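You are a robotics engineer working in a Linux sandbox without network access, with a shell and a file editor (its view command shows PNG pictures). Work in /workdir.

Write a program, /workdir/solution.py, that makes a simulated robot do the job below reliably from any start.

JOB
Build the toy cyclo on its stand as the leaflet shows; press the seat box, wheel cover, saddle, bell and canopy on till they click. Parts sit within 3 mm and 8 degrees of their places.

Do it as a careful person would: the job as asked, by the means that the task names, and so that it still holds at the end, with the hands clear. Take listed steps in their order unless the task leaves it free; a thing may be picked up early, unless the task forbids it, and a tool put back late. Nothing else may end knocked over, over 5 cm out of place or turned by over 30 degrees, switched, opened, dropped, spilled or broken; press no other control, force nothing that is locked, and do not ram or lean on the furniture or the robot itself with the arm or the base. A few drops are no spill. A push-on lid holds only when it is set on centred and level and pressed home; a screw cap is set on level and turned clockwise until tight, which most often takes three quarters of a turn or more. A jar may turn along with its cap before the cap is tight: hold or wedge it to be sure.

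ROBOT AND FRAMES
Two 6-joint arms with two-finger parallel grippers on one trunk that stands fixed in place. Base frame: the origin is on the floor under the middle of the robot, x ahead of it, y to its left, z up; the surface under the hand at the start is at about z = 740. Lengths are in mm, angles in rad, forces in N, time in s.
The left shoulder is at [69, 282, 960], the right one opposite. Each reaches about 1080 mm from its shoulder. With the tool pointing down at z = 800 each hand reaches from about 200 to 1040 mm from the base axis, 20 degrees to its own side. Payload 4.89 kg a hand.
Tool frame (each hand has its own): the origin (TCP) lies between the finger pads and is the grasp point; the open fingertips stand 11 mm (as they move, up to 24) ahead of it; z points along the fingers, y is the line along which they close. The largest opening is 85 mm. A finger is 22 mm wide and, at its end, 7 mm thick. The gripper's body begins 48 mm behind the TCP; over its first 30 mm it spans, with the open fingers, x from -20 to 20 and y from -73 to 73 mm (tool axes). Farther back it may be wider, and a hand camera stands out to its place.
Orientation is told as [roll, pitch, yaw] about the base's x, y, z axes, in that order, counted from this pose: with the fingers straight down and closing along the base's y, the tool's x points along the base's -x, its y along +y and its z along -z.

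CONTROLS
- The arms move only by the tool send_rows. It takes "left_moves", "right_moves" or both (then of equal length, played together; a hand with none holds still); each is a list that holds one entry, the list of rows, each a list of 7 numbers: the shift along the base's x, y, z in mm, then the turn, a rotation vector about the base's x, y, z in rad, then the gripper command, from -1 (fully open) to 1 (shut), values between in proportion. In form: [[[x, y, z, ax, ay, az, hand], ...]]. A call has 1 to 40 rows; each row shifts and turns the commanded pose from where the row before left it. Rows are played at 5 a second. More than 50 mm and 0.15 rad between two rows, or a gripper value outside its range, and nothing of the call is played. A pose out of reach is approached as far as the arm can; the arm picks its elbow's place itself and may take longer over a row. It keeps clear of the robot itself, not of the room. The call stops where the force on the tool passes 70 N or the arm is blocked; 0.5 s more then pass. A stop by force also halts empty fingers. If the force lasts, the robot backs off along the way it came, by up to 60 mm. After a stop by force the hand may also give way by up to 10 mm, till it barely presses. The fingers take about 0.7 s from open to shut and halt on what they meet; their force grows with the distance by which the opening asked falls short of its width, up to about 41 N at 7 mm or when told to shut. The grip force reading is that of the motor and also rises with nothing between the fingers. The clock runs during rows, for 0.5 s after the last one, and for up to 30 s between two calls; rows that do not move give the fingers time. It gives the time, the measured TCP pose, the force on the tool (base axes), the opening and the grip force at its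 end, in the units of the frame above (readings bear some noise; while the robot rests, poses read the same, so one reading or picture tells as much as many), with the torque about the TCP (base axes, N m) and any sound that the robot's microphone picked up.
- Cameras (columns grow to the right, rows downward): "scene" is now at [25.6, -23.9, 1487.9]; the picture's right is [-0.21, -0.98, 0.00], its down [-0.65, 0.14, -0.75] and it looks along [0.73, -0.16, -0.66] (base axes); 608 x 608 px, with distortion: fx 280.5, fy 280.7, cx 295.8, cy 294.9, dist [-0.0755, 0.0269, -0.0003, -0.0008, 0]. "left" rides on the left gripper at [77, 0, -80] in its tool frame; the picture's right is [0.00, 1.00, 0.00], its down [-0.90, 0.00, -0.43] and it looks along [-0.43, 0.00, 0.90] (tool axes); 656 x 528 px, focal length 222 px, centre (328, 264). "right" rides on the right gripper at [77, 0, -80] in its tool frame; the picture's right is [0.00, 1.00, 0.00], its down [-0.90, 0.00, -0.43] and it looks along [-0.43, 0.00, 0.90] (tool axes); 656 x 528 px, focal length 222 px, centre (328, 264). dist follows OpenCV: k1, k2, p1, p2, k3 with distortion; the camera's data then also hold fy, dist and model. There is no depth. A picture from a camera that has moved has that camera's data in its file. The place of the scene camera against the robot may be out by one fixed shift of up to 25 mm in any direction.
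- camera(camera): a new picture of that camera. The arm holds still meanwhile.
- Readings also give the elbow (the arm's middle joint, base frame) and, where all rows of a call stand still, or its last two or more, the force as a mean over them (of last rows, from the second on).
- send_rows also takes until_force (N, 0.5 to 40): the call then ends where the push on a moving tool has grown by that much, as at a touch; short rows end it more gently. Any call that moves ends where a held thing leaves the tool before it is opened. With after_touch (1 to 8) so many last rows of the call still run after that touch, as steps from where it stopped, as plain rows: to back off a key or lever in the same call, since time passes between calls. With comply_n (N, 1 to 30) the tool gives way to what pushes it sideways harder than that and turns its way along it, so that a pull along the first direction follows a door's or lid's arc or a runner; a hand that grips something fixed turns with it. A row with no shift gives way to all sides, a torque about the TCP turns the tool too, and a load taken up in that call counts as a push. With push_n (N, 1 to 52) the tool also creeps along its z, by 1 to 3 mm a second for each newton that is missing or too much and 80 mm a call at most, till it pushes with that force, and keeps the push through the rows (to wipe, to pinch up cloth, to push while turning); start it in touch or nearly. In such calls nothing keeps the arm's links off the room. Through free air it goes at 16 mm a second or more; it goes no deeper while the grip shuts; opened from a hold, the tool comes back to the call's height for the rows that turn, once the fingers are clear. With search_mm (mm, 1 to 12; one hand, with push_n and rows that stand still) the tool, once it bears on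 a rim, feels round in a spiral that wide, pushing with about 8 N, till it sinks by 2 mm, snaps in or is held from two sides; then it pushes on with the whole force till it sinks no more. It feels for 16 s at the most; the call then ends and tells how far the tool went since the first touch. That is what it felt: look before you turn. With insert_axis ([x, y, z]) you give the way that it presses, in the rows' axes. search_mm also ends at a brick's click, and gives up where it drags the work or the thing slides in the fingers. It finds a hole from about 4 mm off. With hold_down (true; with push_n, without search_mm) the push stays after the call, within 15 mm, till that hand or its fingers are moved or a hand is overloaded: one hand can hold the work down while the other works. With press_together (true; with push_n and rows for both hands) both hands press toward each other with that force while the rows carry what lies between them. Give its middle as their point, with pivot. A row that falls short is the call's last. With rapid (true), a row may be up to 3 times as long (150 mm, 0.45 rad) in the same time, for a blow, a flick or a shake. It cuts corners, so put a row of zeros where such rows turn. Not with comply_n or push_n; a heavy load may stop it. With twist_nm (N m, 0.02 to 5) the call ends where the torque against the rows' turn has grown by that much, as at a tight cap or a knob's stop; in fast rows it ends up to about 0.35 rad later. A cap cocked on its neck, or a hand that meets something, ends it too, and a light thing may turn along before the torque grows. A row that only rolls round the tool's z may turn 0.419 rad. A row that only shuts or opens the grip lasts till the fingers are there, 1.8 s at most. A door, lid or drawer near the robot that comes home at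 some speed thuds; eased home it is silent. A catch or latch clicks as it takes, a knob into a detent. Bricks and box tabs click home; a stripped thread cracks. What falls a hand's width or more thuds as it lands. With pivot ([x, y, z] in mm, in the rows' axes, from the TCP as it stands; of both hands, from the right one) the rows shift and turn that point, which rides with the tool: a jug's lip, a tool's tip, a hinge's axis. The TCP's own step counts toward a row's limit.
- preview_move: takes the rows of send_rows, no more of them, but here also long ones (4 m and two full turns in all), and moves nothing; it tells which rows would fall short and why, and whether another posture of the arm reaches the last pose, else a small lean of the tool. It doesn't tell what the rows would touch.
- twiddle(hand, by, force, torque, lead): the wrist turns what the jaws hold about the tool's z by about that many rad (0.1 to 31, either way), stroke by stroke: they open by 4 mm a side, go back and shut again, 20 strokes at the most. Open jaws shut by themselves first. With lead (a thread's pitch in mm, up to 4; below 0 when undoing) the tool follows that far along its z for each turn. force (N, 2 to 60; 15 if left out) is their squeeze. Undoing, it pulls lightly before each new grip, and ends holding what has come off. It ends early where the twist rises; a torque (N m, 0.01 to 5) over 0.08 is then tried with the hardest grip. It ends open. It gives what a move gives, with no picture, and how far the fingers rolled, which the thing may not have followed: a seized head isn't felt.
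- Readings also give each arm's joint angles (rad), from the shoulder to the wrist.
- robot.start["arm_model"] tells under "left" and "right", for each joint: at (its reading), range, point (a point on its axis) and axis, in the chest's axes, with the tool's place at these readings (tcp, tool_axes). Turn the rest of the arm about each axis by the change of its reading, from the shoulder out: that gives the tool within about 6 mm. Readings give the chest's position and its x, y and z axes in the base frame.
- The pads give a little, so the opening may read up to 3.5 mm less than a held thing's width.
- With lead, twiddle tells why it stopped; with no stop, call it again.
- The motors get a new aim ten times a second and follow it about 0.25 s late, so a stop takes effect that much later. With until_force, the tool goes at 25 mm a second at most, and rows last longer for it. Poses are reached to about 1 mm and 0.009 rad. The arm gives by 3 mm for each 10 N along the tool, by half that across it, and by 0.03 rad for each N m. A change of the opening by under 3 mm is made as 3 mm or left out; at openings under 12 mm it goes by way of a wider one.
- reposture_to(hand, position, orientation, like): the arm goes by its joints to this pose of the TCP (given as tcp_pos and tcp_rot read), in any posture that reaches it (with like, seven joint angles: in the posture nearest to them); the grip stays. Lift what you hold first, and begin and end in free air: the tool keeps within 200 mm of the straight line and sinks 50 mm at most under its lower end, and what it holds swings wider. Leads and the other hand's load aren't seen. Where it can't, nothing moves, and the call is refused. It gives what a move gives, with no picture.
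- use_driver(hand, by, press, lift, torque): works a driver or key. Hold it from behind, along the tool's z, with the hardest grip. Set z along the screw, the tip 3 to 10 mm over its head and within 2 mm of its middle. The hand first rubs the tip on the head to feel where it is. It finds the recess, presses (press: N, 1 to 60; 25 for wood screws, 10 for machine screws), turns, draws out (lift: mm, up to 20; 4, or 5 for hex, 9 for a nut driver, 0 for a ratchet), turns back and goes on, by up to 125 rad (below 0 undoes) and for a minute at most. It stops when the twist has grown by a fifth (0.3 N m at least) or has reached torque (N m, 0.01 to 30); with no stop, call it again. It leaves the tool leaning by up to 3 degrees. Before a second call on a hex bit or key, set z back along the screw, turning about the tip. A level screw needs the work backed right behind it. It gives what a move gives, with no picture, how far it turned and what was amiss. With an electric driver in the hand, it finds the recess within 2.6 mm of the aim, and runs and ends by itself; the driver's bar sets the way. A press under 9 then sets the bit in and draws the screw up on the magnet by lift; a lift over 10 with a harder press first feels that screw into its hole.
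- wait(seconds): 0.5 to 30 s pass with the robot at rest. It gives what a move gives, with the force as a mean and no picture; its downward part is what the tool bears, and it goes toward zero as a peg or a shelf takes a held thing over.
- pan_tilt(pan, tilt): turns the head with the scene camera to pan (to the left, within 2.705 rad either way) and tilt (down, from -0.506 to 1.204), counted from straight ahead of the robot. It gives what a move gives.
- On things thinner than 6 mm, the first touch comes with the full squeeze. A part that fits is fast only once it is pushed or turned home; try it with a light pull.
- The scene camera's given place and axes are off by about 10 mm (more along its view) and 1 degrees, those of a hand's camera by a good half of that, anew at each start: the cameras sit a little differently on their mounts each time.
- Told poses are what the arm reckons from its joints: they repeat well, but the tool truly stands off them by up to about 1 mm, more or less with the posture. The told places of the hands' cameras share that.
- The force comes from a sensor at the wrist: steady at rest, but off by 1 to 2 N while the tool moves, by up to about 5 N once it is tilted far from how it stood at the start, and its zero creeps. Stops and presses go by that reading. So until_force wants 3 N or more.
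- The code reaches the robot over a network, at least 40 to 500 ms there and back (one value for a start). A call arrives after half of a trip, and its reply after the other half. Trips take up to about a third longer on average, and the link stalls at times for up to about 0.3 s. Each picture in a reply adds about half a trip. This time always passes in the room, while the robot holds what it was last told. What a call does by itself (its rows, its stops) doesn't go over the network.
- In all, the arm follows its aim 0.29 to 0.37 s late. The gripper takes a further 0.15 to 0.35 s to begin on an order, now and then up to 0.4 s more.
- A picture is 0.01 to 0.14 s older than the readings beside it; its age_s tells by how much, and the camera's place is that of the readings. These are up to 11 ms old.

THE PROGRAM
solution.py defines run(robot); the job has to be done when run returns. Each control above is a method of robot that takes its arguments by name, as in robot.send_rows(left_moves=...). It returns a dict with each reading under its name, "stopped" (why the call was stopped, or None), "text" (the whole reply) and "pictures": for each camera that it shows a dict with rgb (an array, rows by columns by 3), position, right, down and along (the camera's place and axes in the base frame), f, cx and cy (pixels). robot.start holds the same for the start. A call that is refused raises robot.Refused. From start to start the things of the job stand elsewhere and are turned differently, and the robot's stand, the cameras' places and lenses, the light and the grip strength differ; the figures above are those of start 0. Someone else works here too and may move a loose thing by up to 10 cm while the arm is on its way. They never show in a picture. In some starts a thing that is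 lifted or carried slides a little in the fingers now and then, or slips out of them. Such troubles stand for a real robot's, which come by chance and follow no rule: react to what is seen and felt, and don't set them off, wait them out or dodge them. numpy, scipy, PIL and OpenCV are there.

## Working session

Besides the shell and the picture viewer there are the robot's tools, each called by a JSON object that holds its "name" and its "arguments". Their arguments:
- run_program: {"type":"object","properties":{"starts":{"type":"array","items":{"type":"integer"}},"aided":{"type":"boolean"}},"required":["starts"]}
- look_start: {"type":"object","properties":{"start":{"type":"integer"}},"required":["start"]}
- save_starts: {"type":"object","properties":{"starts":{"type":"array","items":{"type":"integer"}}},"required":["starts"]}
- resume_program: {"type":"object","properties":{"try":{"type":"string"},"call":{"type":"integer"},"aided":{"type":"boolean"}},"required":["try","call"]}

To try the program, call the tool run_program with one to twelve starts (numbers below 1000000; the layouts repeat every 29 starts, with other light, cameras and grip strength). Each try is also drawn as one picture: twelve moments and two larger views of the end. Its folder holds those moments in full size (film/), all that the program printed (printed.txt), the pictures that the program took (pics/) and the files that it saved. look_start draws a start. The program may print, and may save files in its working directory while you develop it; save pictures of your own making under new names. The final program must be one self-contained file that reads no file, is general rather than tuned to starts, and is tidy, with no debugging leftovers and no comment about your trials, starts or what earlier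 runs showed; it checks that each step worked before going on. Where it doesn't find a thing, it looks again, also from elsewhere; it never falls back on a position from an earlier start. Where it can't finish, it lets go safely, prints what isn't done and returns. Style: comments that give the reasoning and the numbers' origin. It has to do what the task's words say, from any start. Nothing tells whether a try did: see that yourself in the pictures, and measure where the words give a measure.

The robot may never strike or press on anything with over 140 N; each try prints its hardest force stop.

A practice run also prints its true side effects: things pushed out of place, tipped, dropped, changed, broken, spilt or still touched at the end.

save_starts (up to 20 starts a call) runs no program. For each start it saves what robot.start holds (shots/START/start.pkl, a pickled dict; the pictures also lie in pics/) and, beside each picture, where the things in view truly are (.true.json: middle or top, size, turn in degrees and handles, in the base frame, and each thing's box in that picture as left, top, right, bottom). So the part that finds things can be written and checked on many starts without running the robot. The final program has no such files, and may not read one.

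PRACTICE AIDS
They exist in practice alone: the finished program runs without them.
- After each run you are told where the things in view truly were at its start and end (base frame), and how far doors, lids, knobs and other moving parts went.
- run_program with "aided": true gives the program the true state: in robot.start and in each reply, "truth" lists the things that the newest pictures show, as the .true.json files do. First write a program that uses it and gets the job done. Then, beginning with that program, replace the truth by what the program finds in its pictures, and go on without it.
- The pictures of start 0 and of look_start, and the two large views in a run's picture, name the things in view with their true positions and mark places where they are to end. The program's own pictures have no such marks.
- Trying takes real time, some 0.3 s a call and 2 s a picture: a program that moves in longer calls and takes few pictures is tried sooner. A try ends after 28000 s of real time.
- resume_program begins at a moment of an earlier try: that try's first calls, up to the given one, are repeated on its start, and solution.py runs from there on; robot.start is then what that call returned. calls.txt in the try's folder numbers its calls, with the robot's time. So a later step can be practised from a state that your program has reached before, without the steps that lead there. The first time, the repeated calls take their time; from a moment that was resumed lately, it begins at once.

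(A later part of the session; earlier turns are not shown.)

```bash
cd /workdir; cat src/f_arm.py; cat src/z_dev.py
```

```text
# ----------------------------------------------------------------------------
# Arms
# ----------------------------------------------------------------------------

CAMERA_IN_TOOL = np.array([77.0, 0.0, -80.0])
FULL_OPENING = 85.0
LINK_RADIUS = 62.0
SAFE_Z = TABLE_Z + 320  # the fingertips pass 40 mm above the leaflet


def fingertip(opening):
    """How far the tips stand ahead of the TCP: 11 to 24 mm, swung on links of 57 mm."""
    return 11 + 0.935 * (np.sqrt(57.15 ** 2 - (opening / 2 - 4.9) ** 2) - 43.05)


@functools.cache
def hand_solids(opening, with_body=True):
    """The gripper in the tool's axes; its own camera sees only the fingers and the palm."""
    half, tip, share = opening / 2, fingertip(opening), opening / FULL_OPENING
    knuckle_y, knuckle_z = 55 + 8 * share, -67 - 21 * share
    links = np.array([(half + 0.5, tip - 38), (half + 13, tip - 37), (half + 30, tip - 44), (half + 33, tip - 50),
                      (knuckle_y + 7, knuckle_z), (knuckle_y, knuckle_z - 8), (30, -97), (6, -80)])
    links = links[ConvexHull(links).vertices]
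    solids = [prism([(21, -48), (40, -80), (38, -100), (-38, -100), (-40, -80), (-21, -48)], 0, -22, 22, "hand")]
    for side in (1, -1):
        solids += [box(-11, 11, side * half, side * (half + 7), tip - 38, tip, "hand"),
                   box(-8, 8, side * (half + 7), side * (half + 12.5), tip - 40, tip - 6, "hand"),
                   prism(links * (side, 1), 0, -19.5, 19.5, "hand")]
    if with_body:  # wrist, camera and the connector opposite it
        solids += [rod(2, 0, 0, 41, -210, -92, "hand", sides=10), box(38, 101, -16, 16, -126, -78, "hand"),
                   box(-63, -30, -18, 18, -122, -80, "hand")]
    return solids


def line(A, B, step=40.0):
    """Poses on the straight way from A to B, one for each row; a row may turn by 0.15 rad."""
    distance, angle = gap(A, B)
    count = int(max(distance / step, angle / 0.13)) + 1
    return [between(A, B, k / count) for k in range(1, count + 1)]


@functools.cache
def hand_in_view(opening):
    """What the hand hides from its camera, with a millimetre to spare."""
    solids = []
    for s in hand_solids(opening, False):
        grown = s.corners + np.sign(s.corners - s.middle) * (1.0, 0.5, 1.0)
        solids.append(Solid(*np.split(grown, 2), "hand"))
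    return Shape(solids, step=10)


class Trouble(Exception):
    """A step didn't work."""


class Arm:
    """One arm: its readings, its kinematics and plain moves."""

    def __init__(self, robot, side, sounds):
        self.robot, self.side, self.sounds = robot, side, sounds
        model = robot.start["arm_model"][side]
        point, axis = np.array(model["point"]), np.array(model["axis"])
        flat = np.eye(3) - np.outer(axis[1], axis[1])
        wrist = point[5] + axis[5] * ((point[6] - point[5]) @ axis[5])
        self.base = point[0] + robot.start["chest position"]
        self.outside = np.sign(self.base[1])
        self.sense = np.sign(axis[0][2])  # the left arm mirrors the right
        self.upper, self.fore = norm((point[3] - point[1]) @ flat), norm((point[4] - point[3]) @ flat)
        self.link, self.offset = norm((wrist - point[4]) @ flat), (wrist - point[0]) @ axis[1]
        self.tool_length = norm(model["tcp"] - wrist)
        # Stay clear of the joints' stops, and of a stretched elbow or wrist, where the arm is unsteady.
        self.limits = np.delete(model["range"], 2, 0) + (0.08, -0.08)
        self.limits[2, 0], self.limits[4] = 0.35, (0.5, np.pi - 0.5)
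        self.home = pose((400, self.outside * 490, SAFE_Z), TOOL_DOWN)
        self.parked_twin = cKDTree(self.skeleton(self.home) * (1, -1, 1))
        self.mount = np.eye(4)
        self.grip = -1.0
        self.read(robot.start)

    def listen(self, reply):
        self.sounds += re.findall("snap|pop|thud", str(reply.get("heard")).replace("click", "snap"))
        return reply

    def read(self, reply):
        turn = Rotation.from_euler("xyz", reply[f"{self.side}_tcp_rot"]).as_matrix()
        self.tool = pose(reply[f"{self.side}_tcp_pos"], turn @ TOOL_DOWN)
        self.opening = reply[f"{self.side}_grip_width"]
        return self.listen(reply)

    def joints(self, T, slack=0.0):
        """The joint angles (elbow up) for a pose of the tool; None if out of reach."""
        ahead = T[:3, 2]
        wrist = T[:3, 3] - self.tool_length * ahead - self.base
        span = np.hypot(wrist[0], wrist[1])
        if span < abs(self.offset) + 60:
            return None
        pan = np.arctan2(wrist[1], wrist[0]) - np.arcsin(self.offset / span)
        outward, sideways = rot(pan * Z).T[:2]
        link = unit(np.cross(ahead, sideways))
        r, z = (wrist - self.link * link) @ np.c_[outward, Z]
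        cosine = (r * r + z * z - self.upper ** 2 - self.fore ** 2) / (2 * self.upper * self.fore)
        if abs(cosine) >= 1 + 0.1 * slack:
            return None
        cosine = np.clip(cosine, -1, 1)
        elbow = np.arccos(cosine)
        shoulder = np.arctan2(r, z) - np.arctan2(self.fore * np.sin(elbow), self.upper + self.fore * cosine)
        roll = np.arctan2(link @ T[:3, 1], -link @ T[:3, 0])
        q = np.array([self.sense * pan, shoulder, elbow, shoulder + elbow + np.arctan2(link[2], link @ outward),
                      np.arccos(np.clip(self.sense * ahead @ sideways, -1, 1)), self.sense * roll])
        return q if (q > self.limits[:, 0] - slack).all() and (q < self.limits[:, 1] + slack).all() else None

    def posture(self, q):
        """The tool's pose at joint angles q, and the corners of the arm's line from shoulder to wrist."""
        pan = rot(self.sense * q[0] * Z)
        bent = pan @ rot((q[1] + q[2] - q[3]) * Y)
        aside = self.offset * pan[:, 1]
        links = [aside, self.upper * pan @ rot(q[1] * Y) @ Z, -aside, self.fore * pan @ rot((q[1] + q[2]) * Y) @ Z,
                 aside, self.link * bent[:, 0]]
        corners = self.base + np.cumsum(links, axis=0)
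        axes = bent @ rot(self.sense * (np.pi / 2 - q[4]) * X) @ TOOL_DOWN @ rot(self.sense * q[5] * Z)
        return pose(corners[-1] + self.tool_length * axes[:, 2], axes), corners

    def spine(self, T):
        """Points along the arm as far as the hand's root; the links lie within LINK_RADIUS of them."""
        q = self.joints(T, slack=0.4)
        if q is None:
            return None
        corners = np.vstack([self.posture(q)[1], apply(T, -170 * Z)])
        return np.vstack([np.linspace(a, b, int(norm(b - a) / 45) + 2) for a, b in itertools.pairwise(corners)])

    def skeleton(self, T):
        return np.vstack([self.spine(T), apply(T, [CAMERA_IN_TOOL, -60 * Z, 0 * Z])])

    def passes(self, T, other, spare=10):
        """Whether the arm at T keeps clear of the other one, given as a tree of its skeleton."""
        return other.query(self.skeleton(T))[0].min() > 2 * LINK_RADIUS + spare

    def swing(self, A, B):
        """Poses from A to B with all joints turning evenly, which keeps them within their ranges."""
        a, b = self.joints(A, slack=0.4), self.joints(B, slack=0.4)
        coarse = [self.posture(q)[0] for q in np.linspace(a, b, 9)]
        count = int(8 * max(max(np.divide(gap(*pair), (42, 0.13))) for pair in itertools.pairwise(coarse))) + 1
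        return [self.posture(q)[0] for q in np.linspace(a, b, count + 1)[1:]]

    def send(self, rows, **options):
        """Plays rows; tells whether they ended at the touch that was asked for."""
        rows = [[*map(float, row), self.grip] for row in rows]
        try:
            stopped = self.read(self.robot.send_rows(**{f"{self.side}_moves": [rows]}, **options))["stopped"]
        except self.robot.Refused as refusal:
            raise Trouble(str(refusal)) from refusal
        if stopped and ("until_force" not in options or "left the tool" in stopped):
            raise Trouble(stopped)
        return bool(stopped)

    def follow(self, poses, **options):
        rows = [np.r_[B[:3, 3] - A[:3, 3], rotvec(B[:3, :3] @ A[:3, :3].T)]
                for A, B in itertools.pairwise([self.tool] + poses)]
        return any(self.send(rows[first:first + 40], **options) for first in range(0, len(rows), 40))

    def move(self, T, step=40.0, **options):
        return self.follow(line(self.tool, T, step), **options)

    def bear_down(self, force, **options):
        """Pushes straight down, however the tool is tilted; a slanting push would lever parts off."""
        self.send(np.zeros((4, 6)), push_n=force, insert_axis=[0, 0, -1], **options)

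    def set_opening(self, opening):
        self.grip = float(np.clip(1 - 2 * opening / FULL_OPENING, -1, 1))
        self.send(np.zeros((2, 6)))

    def look(self):
        view = View(self.listen(self.robot.camera(camera=self.side))["pictures"][self.side], self.side)
        view.mount, view.hand = self.mount, [(hand_in_view(round(self.opening)), self.tool)]
        return view


# ---- dev hooks (not part of the final program) ----
import pickle, time, traceback
np.set_printoptions(precision=2, suppress=True, linewidth=170)
import warnings; warnings.filterwarnings('ignore', 'Gimbal')
_print = print
def print(*a, **k):
    if k: return _print(*a, **k)
    with open('log.txt', 'a') as f: _print(*a, file=f)
    t = ' '.join(map(str, a))
    if not t.startswith((' ', '[')): _print(t.replace('; the commanded pose is now the measured one', '').replace('the held thing left the tool', 'SLIP').replace('stopped in row', 'row')[:400])
def _show(T): return f"{np.round(T[:3,3],1)} {np.round(Rotation.from_matrix(T[:3,:3]).as_euler('xyz',degrees=True),1)}"
class _Spy:
    def __init__(s, robot): s.r, s.start, s.n, s.truth, s.last, s.Refused, s.t, s.aim = robot, robot.start, globals().get('CALL0', 0), {}, None, robot.Refused, 0, {}
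    def __getattr__(s, k):
        def call(**a):
            d = getattr(s.r, k)(**a); s.n += 1
            for t in d.get('truth', []): s.truth[t['name']] = t
            if 'heard' in d: print('   HEARD', s.n, d['heard'], a.get('push_n', ''))
            if k == 'send_rows':
                side = 'left' if 'left_moves' in a else 'right'; rows = np.array(a[side + '_moves'][0]); p = np.array(d[side + '_tcp_pos'])
                with open('track.txt', 'a') as f: print(s.n, side, int(bool(d['stopped'])), int('push_n' in a), *rows[:, :3].sum(0).round(3), *p, *d[side + '_contact_force'], d[side + '_grip_width'], file=f)
            if k == 'camera': s.last = d['pictures'][a['camera']]
            else:
                s.t = d['time_s']
                if d['stopped'] and ('until_force' not in a or 'as was asked' not in d['stopped']): print('   STOP', s.n, d['stopped'][:100], _job.load and _show(_job.load.pose))
            return d
        return call
_spy = None; _job = None
def _wrap(cls, k, after):
    f = getattr(cls, k)
    def g(self, *a, **kw):
        t = time.time(); r = f(self, *a, **kw); after(self, a, r, time.time() - t); return r
    setattr(cls, k, g)
def _looked(arm, a, view, t):
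    view.n = _spy.n
    pickle.dump(dict(side=arm.side, tool=arm.tool, opening=arm.opening, mount=arm.mount, poses=dict(_job.poses), built=list(_job.placed), truth=dict(_spy.truth),
                     held=_job.load and (_job.load.name, _job.load.grip), pic={k: v for k, v in _spy.last.items() if k != 'rgb'}), open(f'look{_spy.n:03d}.pkl', 'wb'))
_wrap(Arm, 'look', _looked)
def _planned(j, a, h, t):
    tl = lambda s: round(np.degrees(np.arccos(min(1, -(s.part @ h.grasp.tool)[2, 2]))))
    print(f"[{_spy.n}] {a[0]}: {h.arm.side} {'ROUGH ' * h.grasp.rough}{'FINAL' if h.final else 'via '+_show(h.end.part)} w={h.grasp.width} open {h.start.opening:.0f}/{h.end.opening:.0f} tilt {tl(h.start)}/{tl(h.end)} cost {h.cost:.1f} at {h.start.part[:2,3].round()} ({t:.1f}s)")
_wrap(Job, 'plan', _planned)
_sight = Job.sight; _fits = []
def _s(j, *a):
    r = _sight(j, *a); _fits.append(r); return r
Job.sight = _s
_measure = Job.measure_grip
def _m(j):
    _fits.clear(); l = j.load; g0, s0 = l.grip, l.settled; r = _measure(j); m = SHAPES[l.name].middle; p = j.place(l.name)[:3, 3]
    d = apply(l.grip, m) - apply(g0, m); a = rotvec(l.grip @ inv(g0)) / DEG
    if s0 is not l.settled or norm(d) > 1.5 or norm(a) > 1.5 or _fits[0][2].share < 0.45:
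        print(f"   [{_spy.n}] {'SLID' if s0 is not l.settled else 'grip'} {d} {a} shift {apply(r, p) - p} sup", ' '.join(f"{f[2].share:.2f}/{f[2].evidence:.0f}" for f in _fits), f"of {_fits[0][2].borders:.0f}")
    return r
Job.measure_grip = _m
_check = Job.check_seat
def _c(j, view, name):
    _fits.clear(); place = j.poses[name]
    try: _check(j, view, name)
    finally:
        T, shift, s = max(_fits, key=lambda f: f[2].evidence); off = inv(shift @ place) @ T; d, a = offset(name, T, shift @ place)
        if d > 1.5 or a > 2.5 * DEG or s.share < 0.45 or name == 'canopy': print(f"   [{view.n}] seat {name} {apply(off, SHAPES[name].middle) - SHAPES[name].middle} {rotvec(off) / DEG} sup {s.share:.2f}/{s.borders:.0f}")
Job.check_seat = _c
_lmove = Load.move
def _lm(l, T, **o):
    r = _lmove(l, T, **o)
    if r and o.get('until_force') != 3: print(f"   [{_spy.n}] touch {o['until_force']} N at {(l.pose - T)[:3, 3]}")
    return r
Load.move = _lm
_wrap(Job, 'calibrate', lambda j, a, r, t: len(a[1]) > 1 and print('   mounts', [_show(x.mount) for x in j.arms], 'stand', _show(j.poses['stand'])))
_find = find
def find(c, name, known, rests, tumbled=False, expected=()):
    t = time.time(); r = _find(c, name, known, rests, tumbled, expected)
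    moved = r and len(expected) == 1 and offset(name, r.pose, expected[0])
    if not r or (name != 'stand' and (not r.plausible or r.support.share < 0.45 or (_job.table is not None and (len(c) > 1 or moved[0] > 2 or moved[1] > 0.05)))):
        print(f"   [{_spy.n}] find {name} ({len(c)} views, {len(rests)}{'t' * tumbled}, {time.time() - t:.0f}s)", r and f"area {r.paint_share:.2f} edges {r.support.share:.2f}/{r.support.borders:.0f} {_show(r.pose)} mid {apply(r.pose, SHAPES[name].middle).round()}",
              {k: v for k, v in _spy.truth.get({'frame': 'cyclo frame'}.get(name, name), {}).items() if k in ('centre', 'tilt', 'yaw')})
    return r
_advance = Job.advance
_KEYS = ('poses', 'table', 'placed', 'clicked', 'sagging', 'lost', 'presses', 'suspects')
def _adv(j, name):
    if not j.load: pickle.dump(dict({k: getattr(j, k) for k in _KEYS}, arms=[(a.mount, a.grip) for a in j.arms], n=_spy.n), open(f'state{_spy.n:03d}.pkl', 'wb'))
    if globals().get('UNTIL') and UNTIL not in j.undone(): raise SystemError('until')
    return _advance(j, name)
Job.advance = _adv
_init = Job.__init__
def _new(self, robot):
    global _job
    _job = self; _init(self, robot)
    if st := globals().get('RESUME'):
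        for k in _KEYS:
            if k in st: setattr(self, k, st[k])
        self.clicked = [n for n in PLACES if n in self.clicked]
        for a, (m, g) in zip(self.arms, st['arms']): a.mount, a.grip = m, g
        self.take_stock = lambda: None
Job.__init__ = _new
_wrap(Room, 'sidestep', lambda r, a, by, t: by.any() and print(f'   [{_spy.n}] SIDESTEP {by} ({t:.1f}s)'))
_follow = Arm.follow
def _f(arm, poses, **o):
    l = _job.load
    if l and l.arm is arm and _chaos and l.name in _chaos and l.hop.final and len(poses) > 8 and gap(poses[0], poses[-1])[0] > 60:
        left = np.array([norm((T - poses[-1])[:2, 3]) for T in poses]); k = max(1, np.argmax(left <= _chaos.pop(l.name)))
        _follow(arm, poses[:k]); print(f'   [{_spy.n}] CHAOS drop {l.name} {left[k]:.0f} mm before its place, at', apply(l.pose, SHAPES[l.name].middle).round())
        arm.set_opening(l.hop.grasp.width + 12); arm.send(np.zeros((3, 6))); arm.set_opening(0)
        raise Trouble('chaos')
    return _follow(arm, poses, **o)
Arm.follow = _f
_chaos = {}
_run = run
def run(robot):
    global _spy
    _spy = _Spy(robot); t = time.time()
    if n := globals().get('CHAOS'):
        g = np.random.default_rng(int(robot.start['pictures']['scene']['rgb'].sum()) if 'scene' in robot.start.get('pictures', {}) else 0)
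        _chaos.update(n if type(n) is dict else {list(PLACES)[k]: g.uniform(5, 130) for k in g.choice(len(PLACES), n, replace=False)}); print('chaos', _chaos)
    try: _run(_spy)
    except SystemError: pass
    except Exception: traceback.print_exc(file=__import__('sys').stdout)
    out = []
    for n in PLACES:
        if (q := _spy.truth.get({'frame': 'cyclo frame'}.get(n, n))) and 'stand' in _job.poses:
            e = np.array(q['centre']) - apply(_job.place(n), SHAPES[n].middle)
            if norm(e) > 1.6 or q['tilt'] > 2 and n not in IN_RACK: out.append(f"{n} {e.round(1)} tilt {q['tilt']}")
    print(f'calls {_spy.n} sim {_spy.t:.0f}s real {time.time() - t:.0f}s off:', out)
```

```bash
cd /workdir; cat src/g_plan.py; sed -n 1,161p src/c_parts.py
```

```text
# ----------------------------------------------------------------------------
# Planning grasps and ways
# ----------------------------------------------------------------------------

def across_disc(y, diameter, bites):
    """Pinches on a disc's rim, for when it has fallen on its side."""
    return [((0, y, 0), rot(k * 30 * DEG * Y) @ X, diameter, bites, 2) for k in range(6)]


# Per part, the pairs of faces that the pads can take: a point between them, the closing axis,
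# the width, how far the fingertips may reach past that point (best first), and a cost.
PINCHES = {
    "frame": [((55, 0, 8), Y, 21.8, (4, 0), 0), ((20, 0, 8), Y, 53.8, (4, 0), 1), ((105, 0, 8), Y, 21.8, (4,), 4),
              ((77.5, 0, 8), Z, 15.9, (8, 2), 4), ((2, 0, 8), Z, 15.9, (-8,), 4)],
    "single wheel": [((0, 0, 0), Y, 9.3, (-16, -23, -28), 0)] + across_disc(0, 79.8, (4, 1)),
    "pedal crank": [((0, 0, 0), Y, 36, (-3, -5.5, -7.5), 0)]
                   + across_disc(15, 27.8, (3,)) + across_disc(-15, 27.8, (3,)),
    "front wheel pair": [pinch for y in (50, -50)
                         for pinch in [((0, y, 0), Y, 9.3, (-16, -23, -28), 0)] + across_disc(y, 79.8, (4,))],
    "seat box": [((0, 0, 14), Y, 53.6, (4, -2, -7), 0), ((0, 0, 14), X, 67.6, (4, -2, -7), 0.2)],
    "wheel cover": [((0, 0, 22), Y, 46.8, (8, 0, -8), 0), ((0, 0, 21.2), Z, 42.5, (4, -4), 3)]
                   + [((x, 0, 13), Y, 46.8, (8,), 2) for x in (28, -28)],
    "footrest": [((0, 0, 8), Y, 53.6, (4, 0), 0), ((-14, 0, 26), Y, 53.6, (11, 5), 1.5), ((0, 0, 8), X, 31.8, (4,), 2)]
                + [((-17.4, y, 29), unit(np.array((0.93, 0, 0.37))), 5.8, (6, 2), 3) for y in (0, 17, -17)],
    "saddle": [((-2.2, 0, 62), X, 43.2, (9, 4, 1), 0), ((0, 0, 7), X, 37.8, (4, 1), 0.3),
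               ((0, 0, 7), Y, 19.8, (4, 1), 0.3), ((0, 0, 33), X, 10, (5,), 2), ((0, 0, 33), Y, 10, (5,), 2)],
    "seat pad": [((0, 0, 8.5), axis, 49.6, (4.5, 0, -5), 0) for axis in (Y, X)],
    "handlebar": [((0, 0, 74), X, 19.8, (12, 4), 0)] + [((0, 0, z), axis, 19.8, (8, 4, 0), cost)
                                                      for axis in (X, Y) for z, cost in ((45, 1), (20, 2))],
    "bell": [((0, 0, z), rot(k * 30 * DEG * Z) @ Y, 17.9, bites, cost)
             for k in range(6) for z, bites, cost in ((7, (4.5, 2), 0), (10, (3, 1), 0.5))],
    "backrest": [((0, 0, 65), Y, 53.8, (12, 4, 0, -4), 0), ((0, 0, 73), X, 13.8, (6,), 0.5),
                 ((0, 0, 40), Y, 53.8, (4, 0, -4), 1), ((-2.5, 0, 44), X, 18.7, (4, -10), 2)],
    "canopy": [((30, 0, 9.5), Y, 53.8, (6, 2, -4), 0), ((0, 0, 9.5), Y, 53.8, (6, 2, -4), 2),
               ((-28, 0, 9.5), Y, 53.8, (6, 2, -4), 4), ((34, 0, 9.5), Z, 19, (4, -10), 3)],
}
STEEPEST_TILT = 62 * DEG  # beyond this the wrist meets the table
STEEPEST_LEAN = 35 * DEG  # of the closing axis out of the level
FINAL_TILT_WEIGHT = 3  # seen aslant, a held part's lean is unsure by degrees, and then it binds on its pegs
TALLEST = 90.0  # of the loose parts
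LOOK_BACK = 70.0  # from this far a part lies in the middle of the hand's picture
SLIDE = 24.0  # a part that slides farther than this in the fingers leaves them
LEANS = (0.6, 0.94)  # of the angle of balance; the second is for what would else need a turn of over 120 degrees
PLAY = (10, 7, 5, 3.5, 2.5)  # by how much each open finger may stand off the part, best first


class Grasp(NamedTuple):
    tool: np.ndarray  # in the part's axes
    width: float
    cost: float
    rough: bool = False  # then the part may turn as the fingers shut


class Stop(NamedTuple):
    """An arm with a grasp at one pose of the part."""
    part: np.ndarray
    opening: float
    out: np.ndarray  # the way that the open hand comes and goes
    cost: float


class Hop(NamedTuple):
    """One carry of a part: to its place (final), or to the table for another grasp."""
    arm: Arm
    grasp: Grasp
    start: Stop
    end: Stop
    final: bool
    cost: float


@functools.cache
def grasps(name):
    """Each pinch from all round; set off sideways, a tilted pad gets deeper with its corner."""
    found = []
    for point, axis, width, bites, cost in PINCHES[name]:
        for angle, (rank, bite), aside in itertools.product(np.arange(48) * 7.5 * DEG, enumerate(bites), (0, 6, -6)):
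            ahead = rot(angle * axis) @ (-Z if abs(axis[2]) < 0.01 else Y)
            for y in (axis, -axis):
                axes = np.c_[np.cross(y, ahead), y, ahead]
                tool = pose(point + axes @ (aside, 0, bite - fingertip(width)), axes)
                found.append(Grasp(tool, width, cost + 0.4 * rank + 0.1 * abs(aside)))
    return found


def rough_grasps(name, T):
    """Pinches from about above on whatever sticks out of a part that lies askew or hemmed in."""
    shape, found = SHAPES[name], []
    for yaw, lean in itertools.product(np.arange(24) * 15 * DEG, (0 * X, 0.5 * Y, -0.5 * Y, 0.35 * X, -0.35 * X)):
        axes = T[:3, :3].T @ rot(yaw * Z) @ rot(lean) @ TOOL_DOWN
        points, weight_at = shape.points @ axes, shape.weight_at @ axes
        for x in np.arange(points[:, 0].min() - 4, points[:, 0].max() + 5, 5):
            band = points[abs(points[:, 0] - x) < 11]
            for bite in (6, 9, 13, 20, 30) if len(band) else ():
                tip = band[:, 2].min() + bite
                taken = band[band[:, 2] < tip]
                low, high = taken[:, 1].min(), taken[:, 1].max()
                # Both pads have to bear well within their rims and face to face, or they squeeze the part out.
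                inner = taken[(abs(taken[:, 0] - x) < 8.5) & (taken[:, 2] < tip - 2.5)]
                a, b = inner[inner[:, 1] < low + 0.6], inner[inner[:, 1] > high - 0.6]
                if len(a) and len(b) and 5 < (width := high - low) < FULL_OPENING - 8:
                    if (slant := norm((a.mean(0) - b.mean(0))[::2]) / width) < 0.5:
                        tool = pose(axes @ (x, (low + high) / 2, tip - fingertip(width)), axes)
                        found.append(Grasp(tool, width, 4 * slant + 12 / bite + abs(x - weight_at[0]) / 15, True))
    return found


def way_out(tool):
    """The most upward direction in which open fingers slide off what lies between them."""
    return unit(Z - tool[2, 1] * tool[:3, 1])


def tilt_cost(tools, widths):
    """A tool that points straight down is best; endless if it tilts too far or a fingertip meets the table."""
    x, y, z, height = np.moveaxis(tools[..., 2, :], -1, 0)
    lowest = height + fingertip(widths) * z - 11 * np.abs(x) - (widths / 2 + 7) * np.abs(y)
    tilt = np.arccos(np.clip(-z, -1, 1))
    usable = (tilt < STEEPEST_TILT) & (np.abs(y) < np.sin(STEEPEST_LEAN)) & (lowest > TABLE_Z + 1.8)
    return np.where(usable, (tilt / (35 * DEG)) ** 2 + tilt / (60 * DEG), np.inf)


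def leaning(name, rest, share):
    """Poses on an edge, tilted by a share of the angle of balance, from which a part falls back to rest."""
    shape, poses = SHAPES[name], []
    level = next((axis for axis in rest[:3, :3].T if abs(axis[2]) < 0.1), X)
    for axis in [rot(k * np.pi / 2 * Z) @ level for k in range(4)]:
        tilted = [turned(rest, k * DEG * axis, apply(rest, shape.middle)) for k in range(90)]
        tilted = [shifted(T, (TABLE_Z - apply(T, shape.corners)[:, 2].min()) * Z) for T in tilted]
        balanced = np.argmax(np.diff([apply(T, shape.weight_at)[2] for T in tilted[10:]]) < 0) + 10
        poses.append(tilted[int(share * balanced)])
    return poses


class Room:
    """What the arms have to keep clear of: the table, the things on it, and the wall behind."""

    def __init__(self, poses):
        self.points = np.asfortranarray(np.vstack([apply(T, SHAPES[name].points) for name, T in poses.items()]))
        self.tree, self.stops = cKDTree(self.points), {}
        self.wall = apply(poses["leaflet"], SHAPES["leaflet"].corners)[:, 0].max() + 30  # it stands before the wall

    def clearance(self, solids, T):
        """From the things and the wall, and from the table."""
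        corners = apply(T, np.vstack([s.corners for s in solids]))
        near = within(self.points, corners.min(0) - 30, corners.max(0) + 30)
        return min(clearance(solids, T, near), self.wall - corners[:, 0].max()), corners[:, 2].min() - TABLE_Z

    def has_room_for(self, arm, T, spare=8):
        spine = arm.spine(T)
        return (spine is not None and self.tree.query(spine, distance_upper_bound=100)[0].min() > LINK_RADIUS + 8
                and spine[:, 2].min() > TABLE_Z + LINK_RADIUS + spare and spine[:, 0].max() < self.wall - LINK_RADIUS)

    def rise(self, name, part):
        """How far above this pose a part is clear of everything, even if it slides in the fingers."""
        clear = (up for up in range(16, 110, 3) if min(self.clearance(SHAPES[name].solids, shifted(part, up * Z))) > 11)
        return next(clear, 110) + SLIDE - 11

    def sidestep(self, load):
        """The level shift after which a held part has a free way up; it may have fallen under something."""
        bodies = (SHAPES[load.name].solids, load.pose), (hand_solids(round(load.arm.opening)), load.arm.tool)

        def free(by):
            return min(self.clearance(solids, shifted(T, by + 2 * Z))[0] for solids, T in bodies)

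        least = min(free(0), 2) - 0.5
        steps = [length * rot(k * 30 * DEG * Z) @ X for length in (6, 12, 20, 30, 45) for k in range(12)]
        for by in [0 * X] + steps if least > -1.5 else ():  # else it sits on its pegs
            if (all(free(k / 5 * by) > least for k in range(6))
                    and all(free(by + up * Z) > 1.5 for up in range(4, 110, 5))):
                return by
        return 0 * X

    def stop(self, arm, name, grasp, part):
        """How and at what cost an arm can take or leave a part there; None if it can't."""
        tool = part @ grasp.tool
        across = max(-arm.outside * tool[1, 3], 0)  # into the other arm's half, where that one waits
        if across > 330 or arm.joints(tool) is None or across and not arm.passes(tool, arm.parked_twin, 40):
            return None
        shut, own = hand_solids(round(grasp.width)), apply(part, SHAPES[name].points)
        things, table = self.clearance(shut, tool)
        # A closer look may tilt the hand by 5 degrees more, which takes the wrist 22 mm nearer the table.
        if min(things, table) < 1.2 or clearance(shut, tool, own) < -0.6 or not self.has_room_for(arm, tool, 26):
            return None
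        # From above if that will do; else, as under the handlebar's bar, along the fingers.
        for out in [way_out(tool)] + [-tool[:3, 2]] * int(tool[2, 2] > -0.95):
            options = []
            for play in PLAY if arm.joints(shifted(tool, LOOK_BACK * out)) is not None else ():
                opening = min(grasp.width + 2 * play, FULL_OPENING)
                hand, free = hand_solids(round(opening)), min(things + 2, play + 1)
                for up in (0, 12, 25, 45, 70, 110):
                    T = shifted(tool, up * out)
                    free = min(free, self.clearance(hand, T)[0], clearance(hand, T, own, play) + 1)
                    if free < 1.2:
                        break
                else:
                    options.append((free, opening))
                    if free >= min(things + 2, play):
                        break
            if options:
                free, opening = max(options)
                return Stop(part, opening, out, 5 / free + across / 400)
        return None

    def best_hop(self, arms, name, start, ends, worst=np.inf, final=False, tried=(), rough=False):
        """The cheapest carry from start to one of the ends, trying the least tilted grasps first."""
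        options = rough_grasps(name, start) if rough else grasps(name)
        if not ends or not options:
            return None
        tools, widths, costs, _ = map(np.array, zip(*options))
        for grasp in tried:  # lest a carry be repeated in vain, those within 25 degrees of it cost more
            costs += 0.7 * ((tools[:, :3, :3] * grasp.tool[:3, :3]).sum((1, 2)) > 2.8)
        costs = (tilt_cost(start @ tools, widths) + costs
                 + (FINAL_TILT_WEIGHT if final else 1) * np.array([tilt_cost(end @ tools, widths) for end in ends]))
        best = None
        for e, g in zip(*np.unravel_index(costs.argsort(None), costs.shape)):
            if costs[e, g] + 0.9 >= worst:  # each stop adds at least 0.45 for its clearance
                break
            for arm in arms:
                stops = []
                for part in (start, ends[e]):
                    # A part's turned likenesses share their stops.
                    key = arm.side, options[g].width, (np.round(np.r_[part @ tools[g], part[2:]], 3) + 0).tobytes()
                    if key not in self.stops and all(stops):
                        self.stops[key] = self.stop(arm, name, options[g], part)
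                    stops.append(self.stops.get(key) and self.stops[key]._replace(part=part))
                if all(stops) and (cost := costs[e, g] + stops[0].cost + stops[1].cost) < worst:
                    best, worst = Hop(arm, options[g], *stops, final, cost), cost
        return best

    def way(self, arm, goal, other, load=None):
        """Poses up, across and down to a goal, as low as is safe; None if there is no way.

        load is a held shape with its pose in the tool's axes.
        """
        hand, start = hand_solids(round(arm.opening)), arm.tool
        beside = cKDTree(other.skeleton(other.tool))

        def clear(T, margin):
            free = self.clearance(hand, T) + (self.clearance(load[0].solids, T @ load[1]) if load else ())
            return min(free) >= margin and self.has_room_for(arm, T) and arm.passes(T, beside)

        def raised(T, height):
            """Above T, drawn in toward the shoulder if the arm is too short for that."""
            inward = unit((arm.base - T[:3, 3]) * (1, 1, 0))
            above = [shifted(T, (height - T[2, 3]) * Z + pull * inward) for pull in range(0, 161, 20)]
            return next((U for U in above if arm.joints(U, slack=0.03) is not None), None)

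        # The empty hand passes above all that someone may have moved; a load stays low, lest it fall far.
        lowest = max(start[2, 3], goal[2, 3], 0 if load else TABLE_Z + TALLEST + 40)
        margin = SLIDE + 6 if load else 22
        wedged = not clear(start, 0.5)  # then straight up is the way out in any case
        for height in np.arange(lowest, TABLE_Z + 420, 20):
            a, b = raised(start, height), raised(goal, height)
            if a is None or b is None:
                continue
            across, up, down = arm.swing(a, b), line(start, a, 30), line(b, goal, 30)
            ends = down if wedged else up + down
            if all(clear(T, margin) for T in [a] + across) and all(clear(T, 0.5) for T in ends):
                return up + across + down
        return None


# ----------------------------------------------------------------------------
# The kit, as measured on the parts. Every part is drawn as it sits on the
# cyclo: x toward the rear, z up, its underside (or its axle) at z = 0.
# ----------------------------------------------------------------------------

TABLE_Z = 740.0
PEG_HEIGHT = 10.0


def peg(x, y, z, radius=3.0):
    shaft, tip = circle(x, y, radius, 16), circle(x, y, radius - 1.2, 16)
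    return [prism(shaft, 2, z, z + 7.9, "wood", 0),
            Solid(np.insert(shaft, 2, z + 7.9, 1), np.insert(tip, 2, z + 9.4, 1), "wood", 0)]


def square_peg(x, z):
    return [box(x - 3.8, x + 3.8, -3.8, 3.8, z, z + PEG_HEIGHT, "wood", 0.8)]


def grooved_bar(x0, x1, y0, y1, groove):
    return [box(x0, groove - 3.7, y0, y1, 0, 15.9, "green"),
            box(groove - 3.7, groove + 3.7, y0, y1, 0, 7.6, "green"),
            box(groove + 3.7, x1, y0, y1, 0, 15.9, "green")]


def wheel(y):
    return [rod(1, 0, 0, 39.9, y - 4.6, y + 4.6, "black", 1.5, 48),
            rod(1, 0, 0, 33.5, y - 4.65, y + 4.65, "spokes", 0, 32),
            rod(1, 0, 0, 6.5, y - 6, y + 6, "red")]


def arch(radius, start, corners):
    """The wheel cover's outline; its centre lies 5 mm below the cover's foot."""
    angle = np.linspace(start, np.pi - start, corners)
    return np.c_[radius * np.cos(angle), radius * np.sin(angle) - 5]


def mirrored(half):
    return half + [(x, -y) for x, y in half[::-1]]


def bell_ring(radius, z):
    return np.insert(circle(0, 0, radius, 24), 2, z, 1)


def leaflet_panel(y0, y1, up0, up1, lift, paint):
    """A patch of the leaflet, which leans back by 30.4 degrees from its lower edge."""
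    lean = pose(axes=rot(-30.4 * DEG * Y))
    corners = box(-3 if lift == 0 else 0, lift, y0, y1, up0, up1, paint).corners
    return Solid(apply(lean, corners[:4]), apply(lean, corners[4:]), paint, 0)


STAND = Shape(
    [box(-49.3, 294.4, -64.3, 64.3, 0, 12, "brown", 1.5), box(-6.6, 6.6, -21.8, 21.8, 12, 43.8, "wood", 0.8),
     box(165.3, 178.7, -8.7, 8.7, 12, 43.8, "wood", 0.8)] + peg(0, 0, 43.8, 4.7) + peg(172, 0, 43.8)
    + [rod(2, x, y, 3.5, 12, 12.8, "steel") for x in (-38, 283) for y in (-52, 52)], step=2.0)
RACK = Shape(
    [box(-20, 20, -115, 145, 0, 3.8, "wood")]
    + [box(x0, x1, y - half, y + half, z0, z1, "wood")
       for y, half in ((-85, 9), (-13, 4), (13, 4), (84, 5), (126, 5))
       for x0, x1, z0, z1 in ((-12, 12, 3.8, 42.6), (-12, -3.7, 42.6, 49.6), (3.7, 12, 42.6, 49.6))], step=2.0)
LEAFLET = Shape([leaflet_panel(-210, 210, 3, 303, 0, "paper"),
                 leaflet_panel(10, 193, 19, 88, 0.2, "brown")], step=5.0)

SHAPES = {
    "stand": STAND, "rack": RACK, "leaflet": LEAFLET,
    "frame": Shape(
        grooved_bar(-75, 38, -26.9, 26.9, 0) + grooved_bar(38, 142, -10.9, 10.9, 105)
        + [box(142, 152, -19.9, 19.9, 0, 15.9, "green")]
        + grooved_bar(152, 228, 8.1, 19.9, 195) + grooved_bar(152, 228, -19.9, -8.1, 195)
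        + square_peg(-57, 15.9) + square_peg(62, 15.9)
        + [s for x, y in ((-20, 0), (24, 14), (24, -14), (93, 0), (117, 0), (175, -14), (215, 14))
           for s in peg(x, y, 15.9)]),
    "single wheel": Shape(wheel(0) + [rod(1, 0, 0, 2.9, -20, 20, "steel")]),
    "pedal crank": Shape(
        [rod(1, 0, 0, 13.9, 12, 18, "orange", 0.5, 32), rod(1, 0, 0, 13.9, -18, -12, "orange", 0.5, 32),
         rod(1, 0, 0, 2.9, -12, 12, "steel"),
         box(8.2, 19.8, 18, 33.8, -2.7, 2.7, "black", 1), box(-19.8, -8.2, -33.8, -18, -2.7, 2.7, "black", 1)]),
    "front wheel pair": Shape(
        wheel(50) + wheel(-50) + [rod(1, 0, 0, 2.9, -28.5, 28.5, "steel"),
                                  rod(1, 0, 0, 5.9, 28.5, 44, "wood"), rod(1, 0, 0, 5.9, -44, -28.5, "wood")]),
    "wheel cover": Shape(
        [prism(arch(47.25, 0.106, 21), 1, 20.7, 23.4, "blue", 0),
         prism(arch(47.25, 0.106, 21), 1, -23.4, -20.7, "blue", 0),
         prism(arch(47.5, 0.59, 17), 1, -20.7, 20.7, "blue", 0),
         box(-30, 30, 7.5, 20.7, 0, 21.4, "blue"), box(-30, 30, -20.7, -7.5, 0, 21.4, "blue")]),
    "seat box": Shape([box(-33.8, 33.8, -26.8, 26.8, 0, 27.8, "wood")] + square_peg(-8, 27.8)
                      + peg(27, 14, 27.8) + peg(27, -14, 27.8)),
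    "footrest": Shape([box(-15.9, 15.9, -26.8, 26.8, 0, 15.9, "grey"),
                       prism([(-15.65, 15.9), (-8.95, 15.9), (-19.1, 39.6), (-23.8, 37.8)], 1, -26.8, 26.8, "grey")]),
    "saddle": Shape([box(-18.9, 18.9, -9.9, 9.9, 0, 13.8, "wood"), rod(2, 0, 0, 5, 13.8, 56.3, "wood", 0),
                     prism(mirrored([(-23.8, 5.2), (8.7, 14.6), (15.4, 13.9), (19.4, 8.8)]),
                           2, 56.3, 67.5, "brown", 1.5)]),
    "seat pad": Shape([box(-24.8, 24.8, -24.8, 24.8, 0, 16.9, "red", 1.5)]),
    "handlebar": Shape([box(-9.9, 9.9, -9.9, 9.9, 0, 79.9, "yellow", 1), rod(1, 0, 72, 4, -24, 24, "steel"),
                        rod(1, 0, 72, 5, 24, 42, "black"), rod(1, 0, 72, 5, -42, -24, "black")] + peg(0, 0, 79.9)),
    "bell": Shape([Solid(bell_ring(*a), bell_ring(*b), "gold", 0) for a, b in
                   itertools.pairwise([(9, 0), (9, 11.5), (8, 14.6), (4.5, 16.4)])], step=1.0),
    "backrest": Shape([box(-6.9, 6.9, -26.9, 26.9, 0, 79.8, "wood"),
                       box(-11.8, -6.9, -22.7, 22.7, 22.3, 65, "red", 1.5)]
                      + peg(0, 14, 79.8) + peg(0, -14, 79.8)),
    "canopy": Shape(
        [box(-41, 41, -27, 27, 16.3, 19, "cream"), box(-41, 41, 23.9, 26.9, 0, 16.3, "red"),
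         box(-41, 41, -26.9, -23.9, 0, 16.3, "red"), box(-41, -38, -23.9, 23.9, 0, 16.3, "red"),
         box(27, 41, -23.9, 23.9, 0, 16.3, "cream")]
        + [box(x - 4, x + 4, -26, 26, 19, 19.1, "red", 0) for x in (-30, -12, 6, 24)]),
}

# Where the turning parts hang in their rack. Their axles come to rest turned by 15 degrees.
AXLE_AT_REST = rot(-15 * DEG * Y)
IN_RACK = {name: pose((0, y, 45.7), AXLE_AT_REST)
           for name, y in (("single wheel", 0), ("pedal crank", -85), ("front wheel pair", 105))}
SHAPES["loaded rack"] = Shape(RACK.solids + [Solid(*np.split(apply(T, s.corners), 2), s.paint, s.bevel)
                                             for name, T in IN_RACK.items() for s in SHAPES[name].solids], step=2.0)

# The turns that leave a part as it looks: so many about z, and any about a round part's axis.
SAME_AFTER = {name: [pose(axes=rot(2 * np.pi * k / count * Z)) for k in range(count)] for name, count in
              (dict.fromkeys(SHAPES, 1) | dict.fromkeys(["wheel cover", "handlebar", *IN_RACK], 2)
               | {"seat pad": 4, "bell": 12}).items()}
ROUND = {"bell": Z, "single wheel": Y, "front wheel pair": Y}
ALIKE_ENDS = ("seat pad", "bell")  # only the peg's hole tells their underside from their top

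# The leaflet's steps in order, with each part's place on the cyclo (origin: the frame's
# underside below the front axle). Within a step the leaflet leaves the order free.
PLACES = {
    "frame": (0, 0, 0),
    "front wheel pair": (0, 0, 10.5), "pedal crank": (105, 0, 10.5), "single wheel": (195, 0, 10.5),
    "seat box": (2, 0, 16), "wheel cover": (195, 0, 16),
    "footrest": (-57, 0, 16), "saddle": (105, 0, 16),
    "seat pad": (-6, 0, 44), "handlebar": (62, 0, 16),
    "bell": (62, 0, 96), "backrest": (29, 0, 44),
    "canopy": (-5, 0, 124),
}
SITS_ON = dict.fromkeys(PLACES, "frame") | {
    "frame": "stand", "seat pad": "seat box", "backrest": "seat box", "bell": "handlebar", "canopy": "backrest"}
CYCLO_ON_STAND = np.array([40, 0, 44])
# The parts that click, each with the point of its top that lies over its pegs.
CLICKING = {"seat box": (9.5, 0, 27.8), "wheel cover": (0, 0, 42.5), "saddle": (0, 0, 67.5),
            "bell": (0, 0, 16.4), "canopy": (34, 0, 19)}


def likeness(name, poses, T):
    """The cosines of the angles between T and a part at these poses, after each of SAME_AFTER."""
    turns = np.array([T[:3, :3].T @ poses[..., :3, :3] @ same[:3, :3] for same in SAME_AFTER[name]])
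    return turns @ ROUND[name] @ ROUND[name] if name in ROUND else (np.einsum("...ii", turns) - 1) / 2


def most_alike(name, T, U):
    """Of the poses in which a part looks as at T, the one that is turned most like U."""
    T = T @ SAME_AFTER[name][likeness(name, T, U).argmax()]
    if name in ROUND:
        return pose(T[:3, 3], swing_onto(U[:3, :3] @ ROUND[name], T[:3, :3] @ ROUND[name]) @ U[:3, :3])
    return T


def offset(name, T, U):
    """The distance between a part's middles at two poses, and the angle between them."""
    T, middle = most_alike(name, T, U), SHAPES[name].middle
    return norm(apply(T, middle) - apply(U, middle)), gap(T, U)[1]
```

```bash
cd /workdir; sed -n 1,40p runs/053_start153/log.txt | cut -c1-220; awk '$1>=84 && $1<=112' runs/053_start153/track.txt; cat lk.py; cat res.py
```

```text
   mounts ['[-0.4  4.1  4.5] [ 0.4 -0.5  0.1]', '[ 1.  -2.2  3.4] [-0.3 -0.2 -0.7]'] stand [770.3  22.9 740.4] [  0.1   0.  -90. ]
[28] frame: left FINAL w=21.8 open 42/42 tilt 0/0 cost 1.6 at [776. 151.] (0.3s)
[46] front wheel pair: left FINAL w=9.3 open 29/29 tilt 0/0 cost 1.0 at [916. 275.] (0.2s)
   [65] seat front wheel pair [-0.15  0.86 -1.23] [ 1.56 -0.08 -0.96] sup 0.59/350
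[65] pedal crank: left FINAL w=36 open 56/56 tilt 0/0 cost 3.0 at [725. 277.] (2.3s)
   HEARD 75 thud 
   STOP 75 stopped in row 13 (left hand): the held thing left the tool; the commanded pose is now the measured  [725.  276.4 830.6] [  0.  -15.7 -89.7]
pedal crank: stopped in row 13 (left hand): the held thing left the tool; the commanded pose is now the measured one
   [84] find pedal crank (3 views, 5t, 5s) area 0.60 edges 0.70/295 [772.6 164.7 753.6] [  0.3 -14.5 -90. ] mid [773. 165. 754.] {}
[84] pedal crank: left FINAL w=36 open 56/56 tilt 1/0 cost 3.1 at [773. 165.] (1.2s)
   [97] SLID [-22.06   1.54  31.14] [ -1.   -12.38  -0.03] shift [-0.88  0.15  0.47] sup 0.04/-38 0.04/-32 0.04/-37 0.02/-42 0.28/-4 0.19/-8 of 94
   [100] grip [0.04 0.05 0.  ] [-0.08 -0.01  0.12] shift [0.15 0.38 0.8 ] sup 0.07/-18 0.14/-14 0.12/-13 0.11/-19 0.36/-2 0.24/-8 of 55
pedal crank: the pedal crank isn't recognised in the fingers
   [110] find pedal crank (3 views, 5t, 3s) area 0.41 edges 0.27/36 [1079.6  -49.7  779.2] [-8.9 20.2 20. ] mid [1080.  -50.  779.] {}
   HEARD 111 thud, thud 
   [131] find pedal crank (8 views, 5t, 9s) area 0.22 edges 0.06/22 [780.2  30.5 750.9] [-59.5  49.5 165.6] mid [780.  30. 751.] {}
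   [139] find pedal crank (3 views, 5t, 4s) area 0.44 edges 0.14/13 [1085.3  -40.1  785.2] [  41.   -42.7 -114.5] mid [1085.  -40.  785.] {}
   [160] find pedal crank (8 views, 5t, 10s) area 0.33 edges 0.26/23 [1079.3  -47.2  778.8] [ 89.6  79.5 110. ] mid [1079.  -47.  779.] {}
   [168] find pedal crank (3 views, 5t, 3s) area 0.48 edges 0.26/29 [1082.5  -45.9  780.2] [  10.8   26.6 -138.3] mid [1082.  -46.  780.] {}
   [189] find pedal crank (8 views, 5t, 11s) area -0.22 edges 0.39/13 [ 788.4 -598.2  754.2] [ 0.  -0.  36.8] mid [ 788. -598.  754.] {}
   [197] find pedal crank (3 views, 5t, 4s) area 0.38 edges 0.21/11 [ 794.5 -603.1  753.8] [  0.  -33.3   6.1] mid [ 794. -603.  754.] {}
pedal crank: the pedal crank isn't to be seen
   [204] find pedal crank (3 views, 5t, 4s) area 0.94 edges 0.49/12 [ 759.1 -578.3  761.9] [-163.3   59.7  108.2] mid [ 759. -578.  762.] {}
   [225] find pedal crank (8 views, 5t, 8s) area 0.31 edges 0.24/30 [ 789.7 -593.3  753.5] [   5.7  -32.8 -143.5] mid [ 790. -593.  753.] {}
   [233] find pedal crank (3 views, 5t, 3s) area 0.32 edges 0.14/10 [ 792.4 -606.5  753.9] [ -1.1 -33.9  65.2] mid [ 792. -606.  754.] {}
   [254] find pedal crank (8 views, 5t, 7s) area 0.32 edges 0.17/22 [1081.4  -49.8  785.6] [129.6 -60.6  79.6] mid [1081.  -50.  786.] {}
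   [262] find pedal crank (3 views, 5t, 3s) area 0.18 edges 0.14/38 [1078.5  -33.9  773.7] [-136.5  -33.9  124.7] mid [1079.  -34.  774.] {}
   [283] find pedal crank (8 views, 5t, 10s) area 0.40 edges 0.03/25 [777.4  28.6 748.4] [ 128.2  -42.3 -112.9] mid [777.  29. 748.] {}
   [291] find pedal crank (3 views, 5t, 5s) area 0.68 edges 0.00/0 [765.6 -17.2 758.7] [  87.3   63.9 -130.3] mid [766. -17. 759.] {}
pedal crank: the pedal crank isn't to be seen
   [299] find pedal crank (3 views, 5t, 5s) area 0.71 edges 0.32/11 [ 768.7 -589.4  753.7] [180.   12.6 123.7] mid [ 769. -589.  754.] {}
   [320] find pedal crank (8 views, 5t, 8s) area 0.17 edges 0.02/26 [775.   30.9 758.6] [-179.2  -58.1   13.5] mid [775.  31. 759.] {}
   [328] find pedal crank (3 views, 5t, 4s) area 0.69 edges 0.00/0 [772.6 -27.3 753.8] [  0.    0.  -99.3] mid [773. -27. 754.] {}
   [349] find pedal crank (8 views, 5t, 6s) area 0.66 edges 0.00/0 [1087.4  -36.8  785.6] [147.7 -19.4  81.9] mid [1087.  -37.  786.] {}
   [357] find pedal crank (3 views, 5t, 3s) area 0.44 edges 0.23/32 [1083.9  -43.1  783.6] [-149.9   44.7 -108. ] mid [1084.  -43.  784.] {}
   [378] find pedal crank (8 views, 5t, 9s) area 0.34 edges 0.03/29 [768.   33.6 766. ] [-98.5  -3.7 167.4] mid [768.  34. 766.] {}
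   [386] find pedal crank (3 views, 5t, 3s) area 0.49 edges 0.18/12 [1086.1  -40.9  784.8] [  27.3   19.  -118. ] mid [1086.  -41.  785.] {}
pedal crank: the pedal crank isn't to be seen
   [394] find pedal crank (3 views, 5t, 3s) area 0.37 edges 0.27/35 [1082.3  -46.4  782.6] [   0.8  -23.2 -154.5] mid [1082.  -46.  783.] {}
   [415] find pedal crank (8 views, 5t, 7s) area 0.41 edges 0.01/4 [1076.   -38.2  769.9] [-93.4   3.1 172.3] mid [1076.  -38.  770.] {}
85 left 0 0 0.0 0.0 0.0 773.7 170.0 950.4 0.2 -1.1 0.4 56.5
86 left 0 0 -1.655 -5.528 -96.518 771.2 165.7 853.7 0.3 -0.6 0.6 56.5
88 left 0 0 0.818 -0.61 -19.654 771.9 165.8 834.8 0.8 -0.7 0.3 56.5
89 left 0 0 0.401 -0.709 -50.753 771.9 164.4 784.1 0.2 -1.4 0.6 56.5
91 left 0 0 0.0 0.0 0.0 771.9 164.4 783.9 0.3 -0.9 1.2 36.0
92 left 0 0 0.0 0.0 29.0 771.5 164.4 812.9 1.1 -0.9 0.0 36.0
93 left 0 0 -1.251 -286.943 62.104 770.7 -122.3 874.9 0.8 -1.3 0.4 36.0
95 left 0 0 -0.046 -0.453 0.449 770.7 -123.5 875.4 0.3 -0.6 0.4 36.0
96 left 0 0 -0.046 0.747 -37.051 771.7 -123.1 838.7 7.2 -1.6 4.3 17.3
98 left 0 0 -1.798 -7.84 34.339 768.9 -130.2 872.5 0.0 -0.7 -0.4 6.5
99 left 0 0 1.002 -0.74 3.539 770.1 -130.8 876.2 0.1 -0.2 0.2 6.5
101 left 0 0 0.0 0.0 0.0 770.1 -130.8 876.3 0.1 -0.5 -0.1 6.5
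102 left 0 0 -1.298 0.001 69.988 768.9 -131.2 946.2 0.4 -0.5 -0.4 6.5
103 left 0 0 -368.9 621.2 113.8 399.5 490.3 1060.0 0.9 -0.8 0.2 6.1
104 right 0 0 0.0 0.0 0.0 399.6 -490.0 1060.4 -0.2 -0.6 -0.2 85.3
105 right 0 0 362.914 328.704 -110.4 762.7 -161.2 949.6 -0.4 0.5 -0.2 85.3
107 right 0 0 -33.388 39.322 0.4 729.1 -122.0 950.6 0.1 -0.7 -0.5 85.3
109 right 0 0 33.414 39.54 -0.6 762.3 -82.5 949.5 -0.4 -0.4 0.0 85.3
111 left 0 0 0.0 0.0 0.0 400.0 490.1 1059.8 0.7 -0.6 0.1 85.3
112 right 0 0 -362.3 -407.5 110.5 400.4 -489.7 1060.1 -0.2 0.3 -0.3 85.3
# lk.py run n1 n2 ... : overlay of the model on saved looks (env S scale, C crop or P part, N columns, RAW)
from dev import *
def look(run,n):
    if not os.path.isdir(run): run=glob.glob(f'/workdir/runs/{run}*')[0]
    d=pickle.load(open(f'{run}/look{n:03d}.pkl','rb')); L=sorted(glob.glob(f'{run}/look*.pkl'),key=lambda f:int(f.split('look')[-1][:-4])); F=[f for f in sorted(glob.glob(f'{run}/pics/*.png'),key=lambda f:int(os.path.basename(f).split('_')[0])) if '/000_' not in f and 'scene' not in f]; f=F[len(F)-len(L)+L.index(f'{run}/look{n:03d}.pkl')]
    v=View(dict(d['pic'],rgb=cv2.imread(f)[:,:,::-1]),d['side']); v.mount=d['mount']; v.hand=[(hand_in_view(round(d['opening'])),d['tool'])]; v.n=n
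    P=dict(d['poses'])
    if d['held']: P[d['held'][0]]=d['tool']@d['held'][1]
    return v,P,d
def looks(run): return sorted(int(f.split('look')[-1][:-4]) for f in glob.glob(glob.glob(f'/workdir/runs/{run}*')[0]+'/look*.pkl'))
def zoom(v,P,name,size=440,raw=False,T=None):
    T=P[name] if T is None else T
    px=v.project(apply(T,SHAPES[name].corners)); c=(px.min(0)+px.max(0))/2; h=max((px.max(0)-px.min(0)).max()/2*1.25,20); S=size/(2*h)
    M=np.array([[S,0,size/2-S*c[0]],[0,S,size/2-S*c[1]]]); im=cv2.warpAffine((255*(v.rgb[:,:,::-1]/255)**0.8).astype('u1'),M,(size,size),flags=cv2.INTER_CUBIC)
    if not raw:
        pts,ac,due,cr=outline(v,SHAPES[name],T,[(SHAPES[m],U) for m,U in P.items() if m!=name])
        for p,k in zip(v.project(apply(T,pts))@M[:,:2].T+M[:,2],cr): cv2.circle(im,(int(round(p[0])),int(round(p[1]))),1,(255,255,0) if k else (255,0,255),-1)
    cv2.putText(im,str(v.n),(5,20),0,0.7,(0,255,0),2); return im
if __name__=='__main__':
    ims=[]; S=float(os.environ.get('S',1)); crop=eval(os.environ.get('C','(0,0,656,450)'))
    for n in map(int,sys.argv[2:]):
        v,P,d=look(sys.argv[1],n)
        if os.environ.get('P'):
            name=os.environ['P']; T=P.get(name); 
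            if T is None: T=last
            last=T; ims.append(zoom(v,P,name,raw=bool(os.environ.get('RAW')),T=T)); continue
        im=overlay(v,P if not os.environ.get('RAW') else {},S,crop).copy(); cv2.putText(im,str(n),(5,20),0,0.7,(0,255,0),2); ims.append(im)
    cv2.imwrite('v/a.png',tile(ims,int(os.environ.get('N',3))))
# res.py <run prefix> <call>: dev build that resumes from that run's saved state
import sys,glob,pickle,base64
src=''.join(open(f).read() for f in sorted(glob.glob('src/[a-z]_*.py')))
run=glob.glob(f'runs/{sys.argv[1]}*')[0]; st=pickle.load(open(f'{run}/state{int(sys.argv[2]):03d}.pkl','rb'))
src+=f"\nimport base64\nRESUME=pickle.loads(base64.b64decode({base64.b64encode(pickle.dumps(st))!r})); CALL0={st['n']}\n"
if len(sys.argv)>3: src+=open(sys.argv[3]).read()
open('solution.py','w').write(src); print(run,st.get('built') or st.get('placed'))
```

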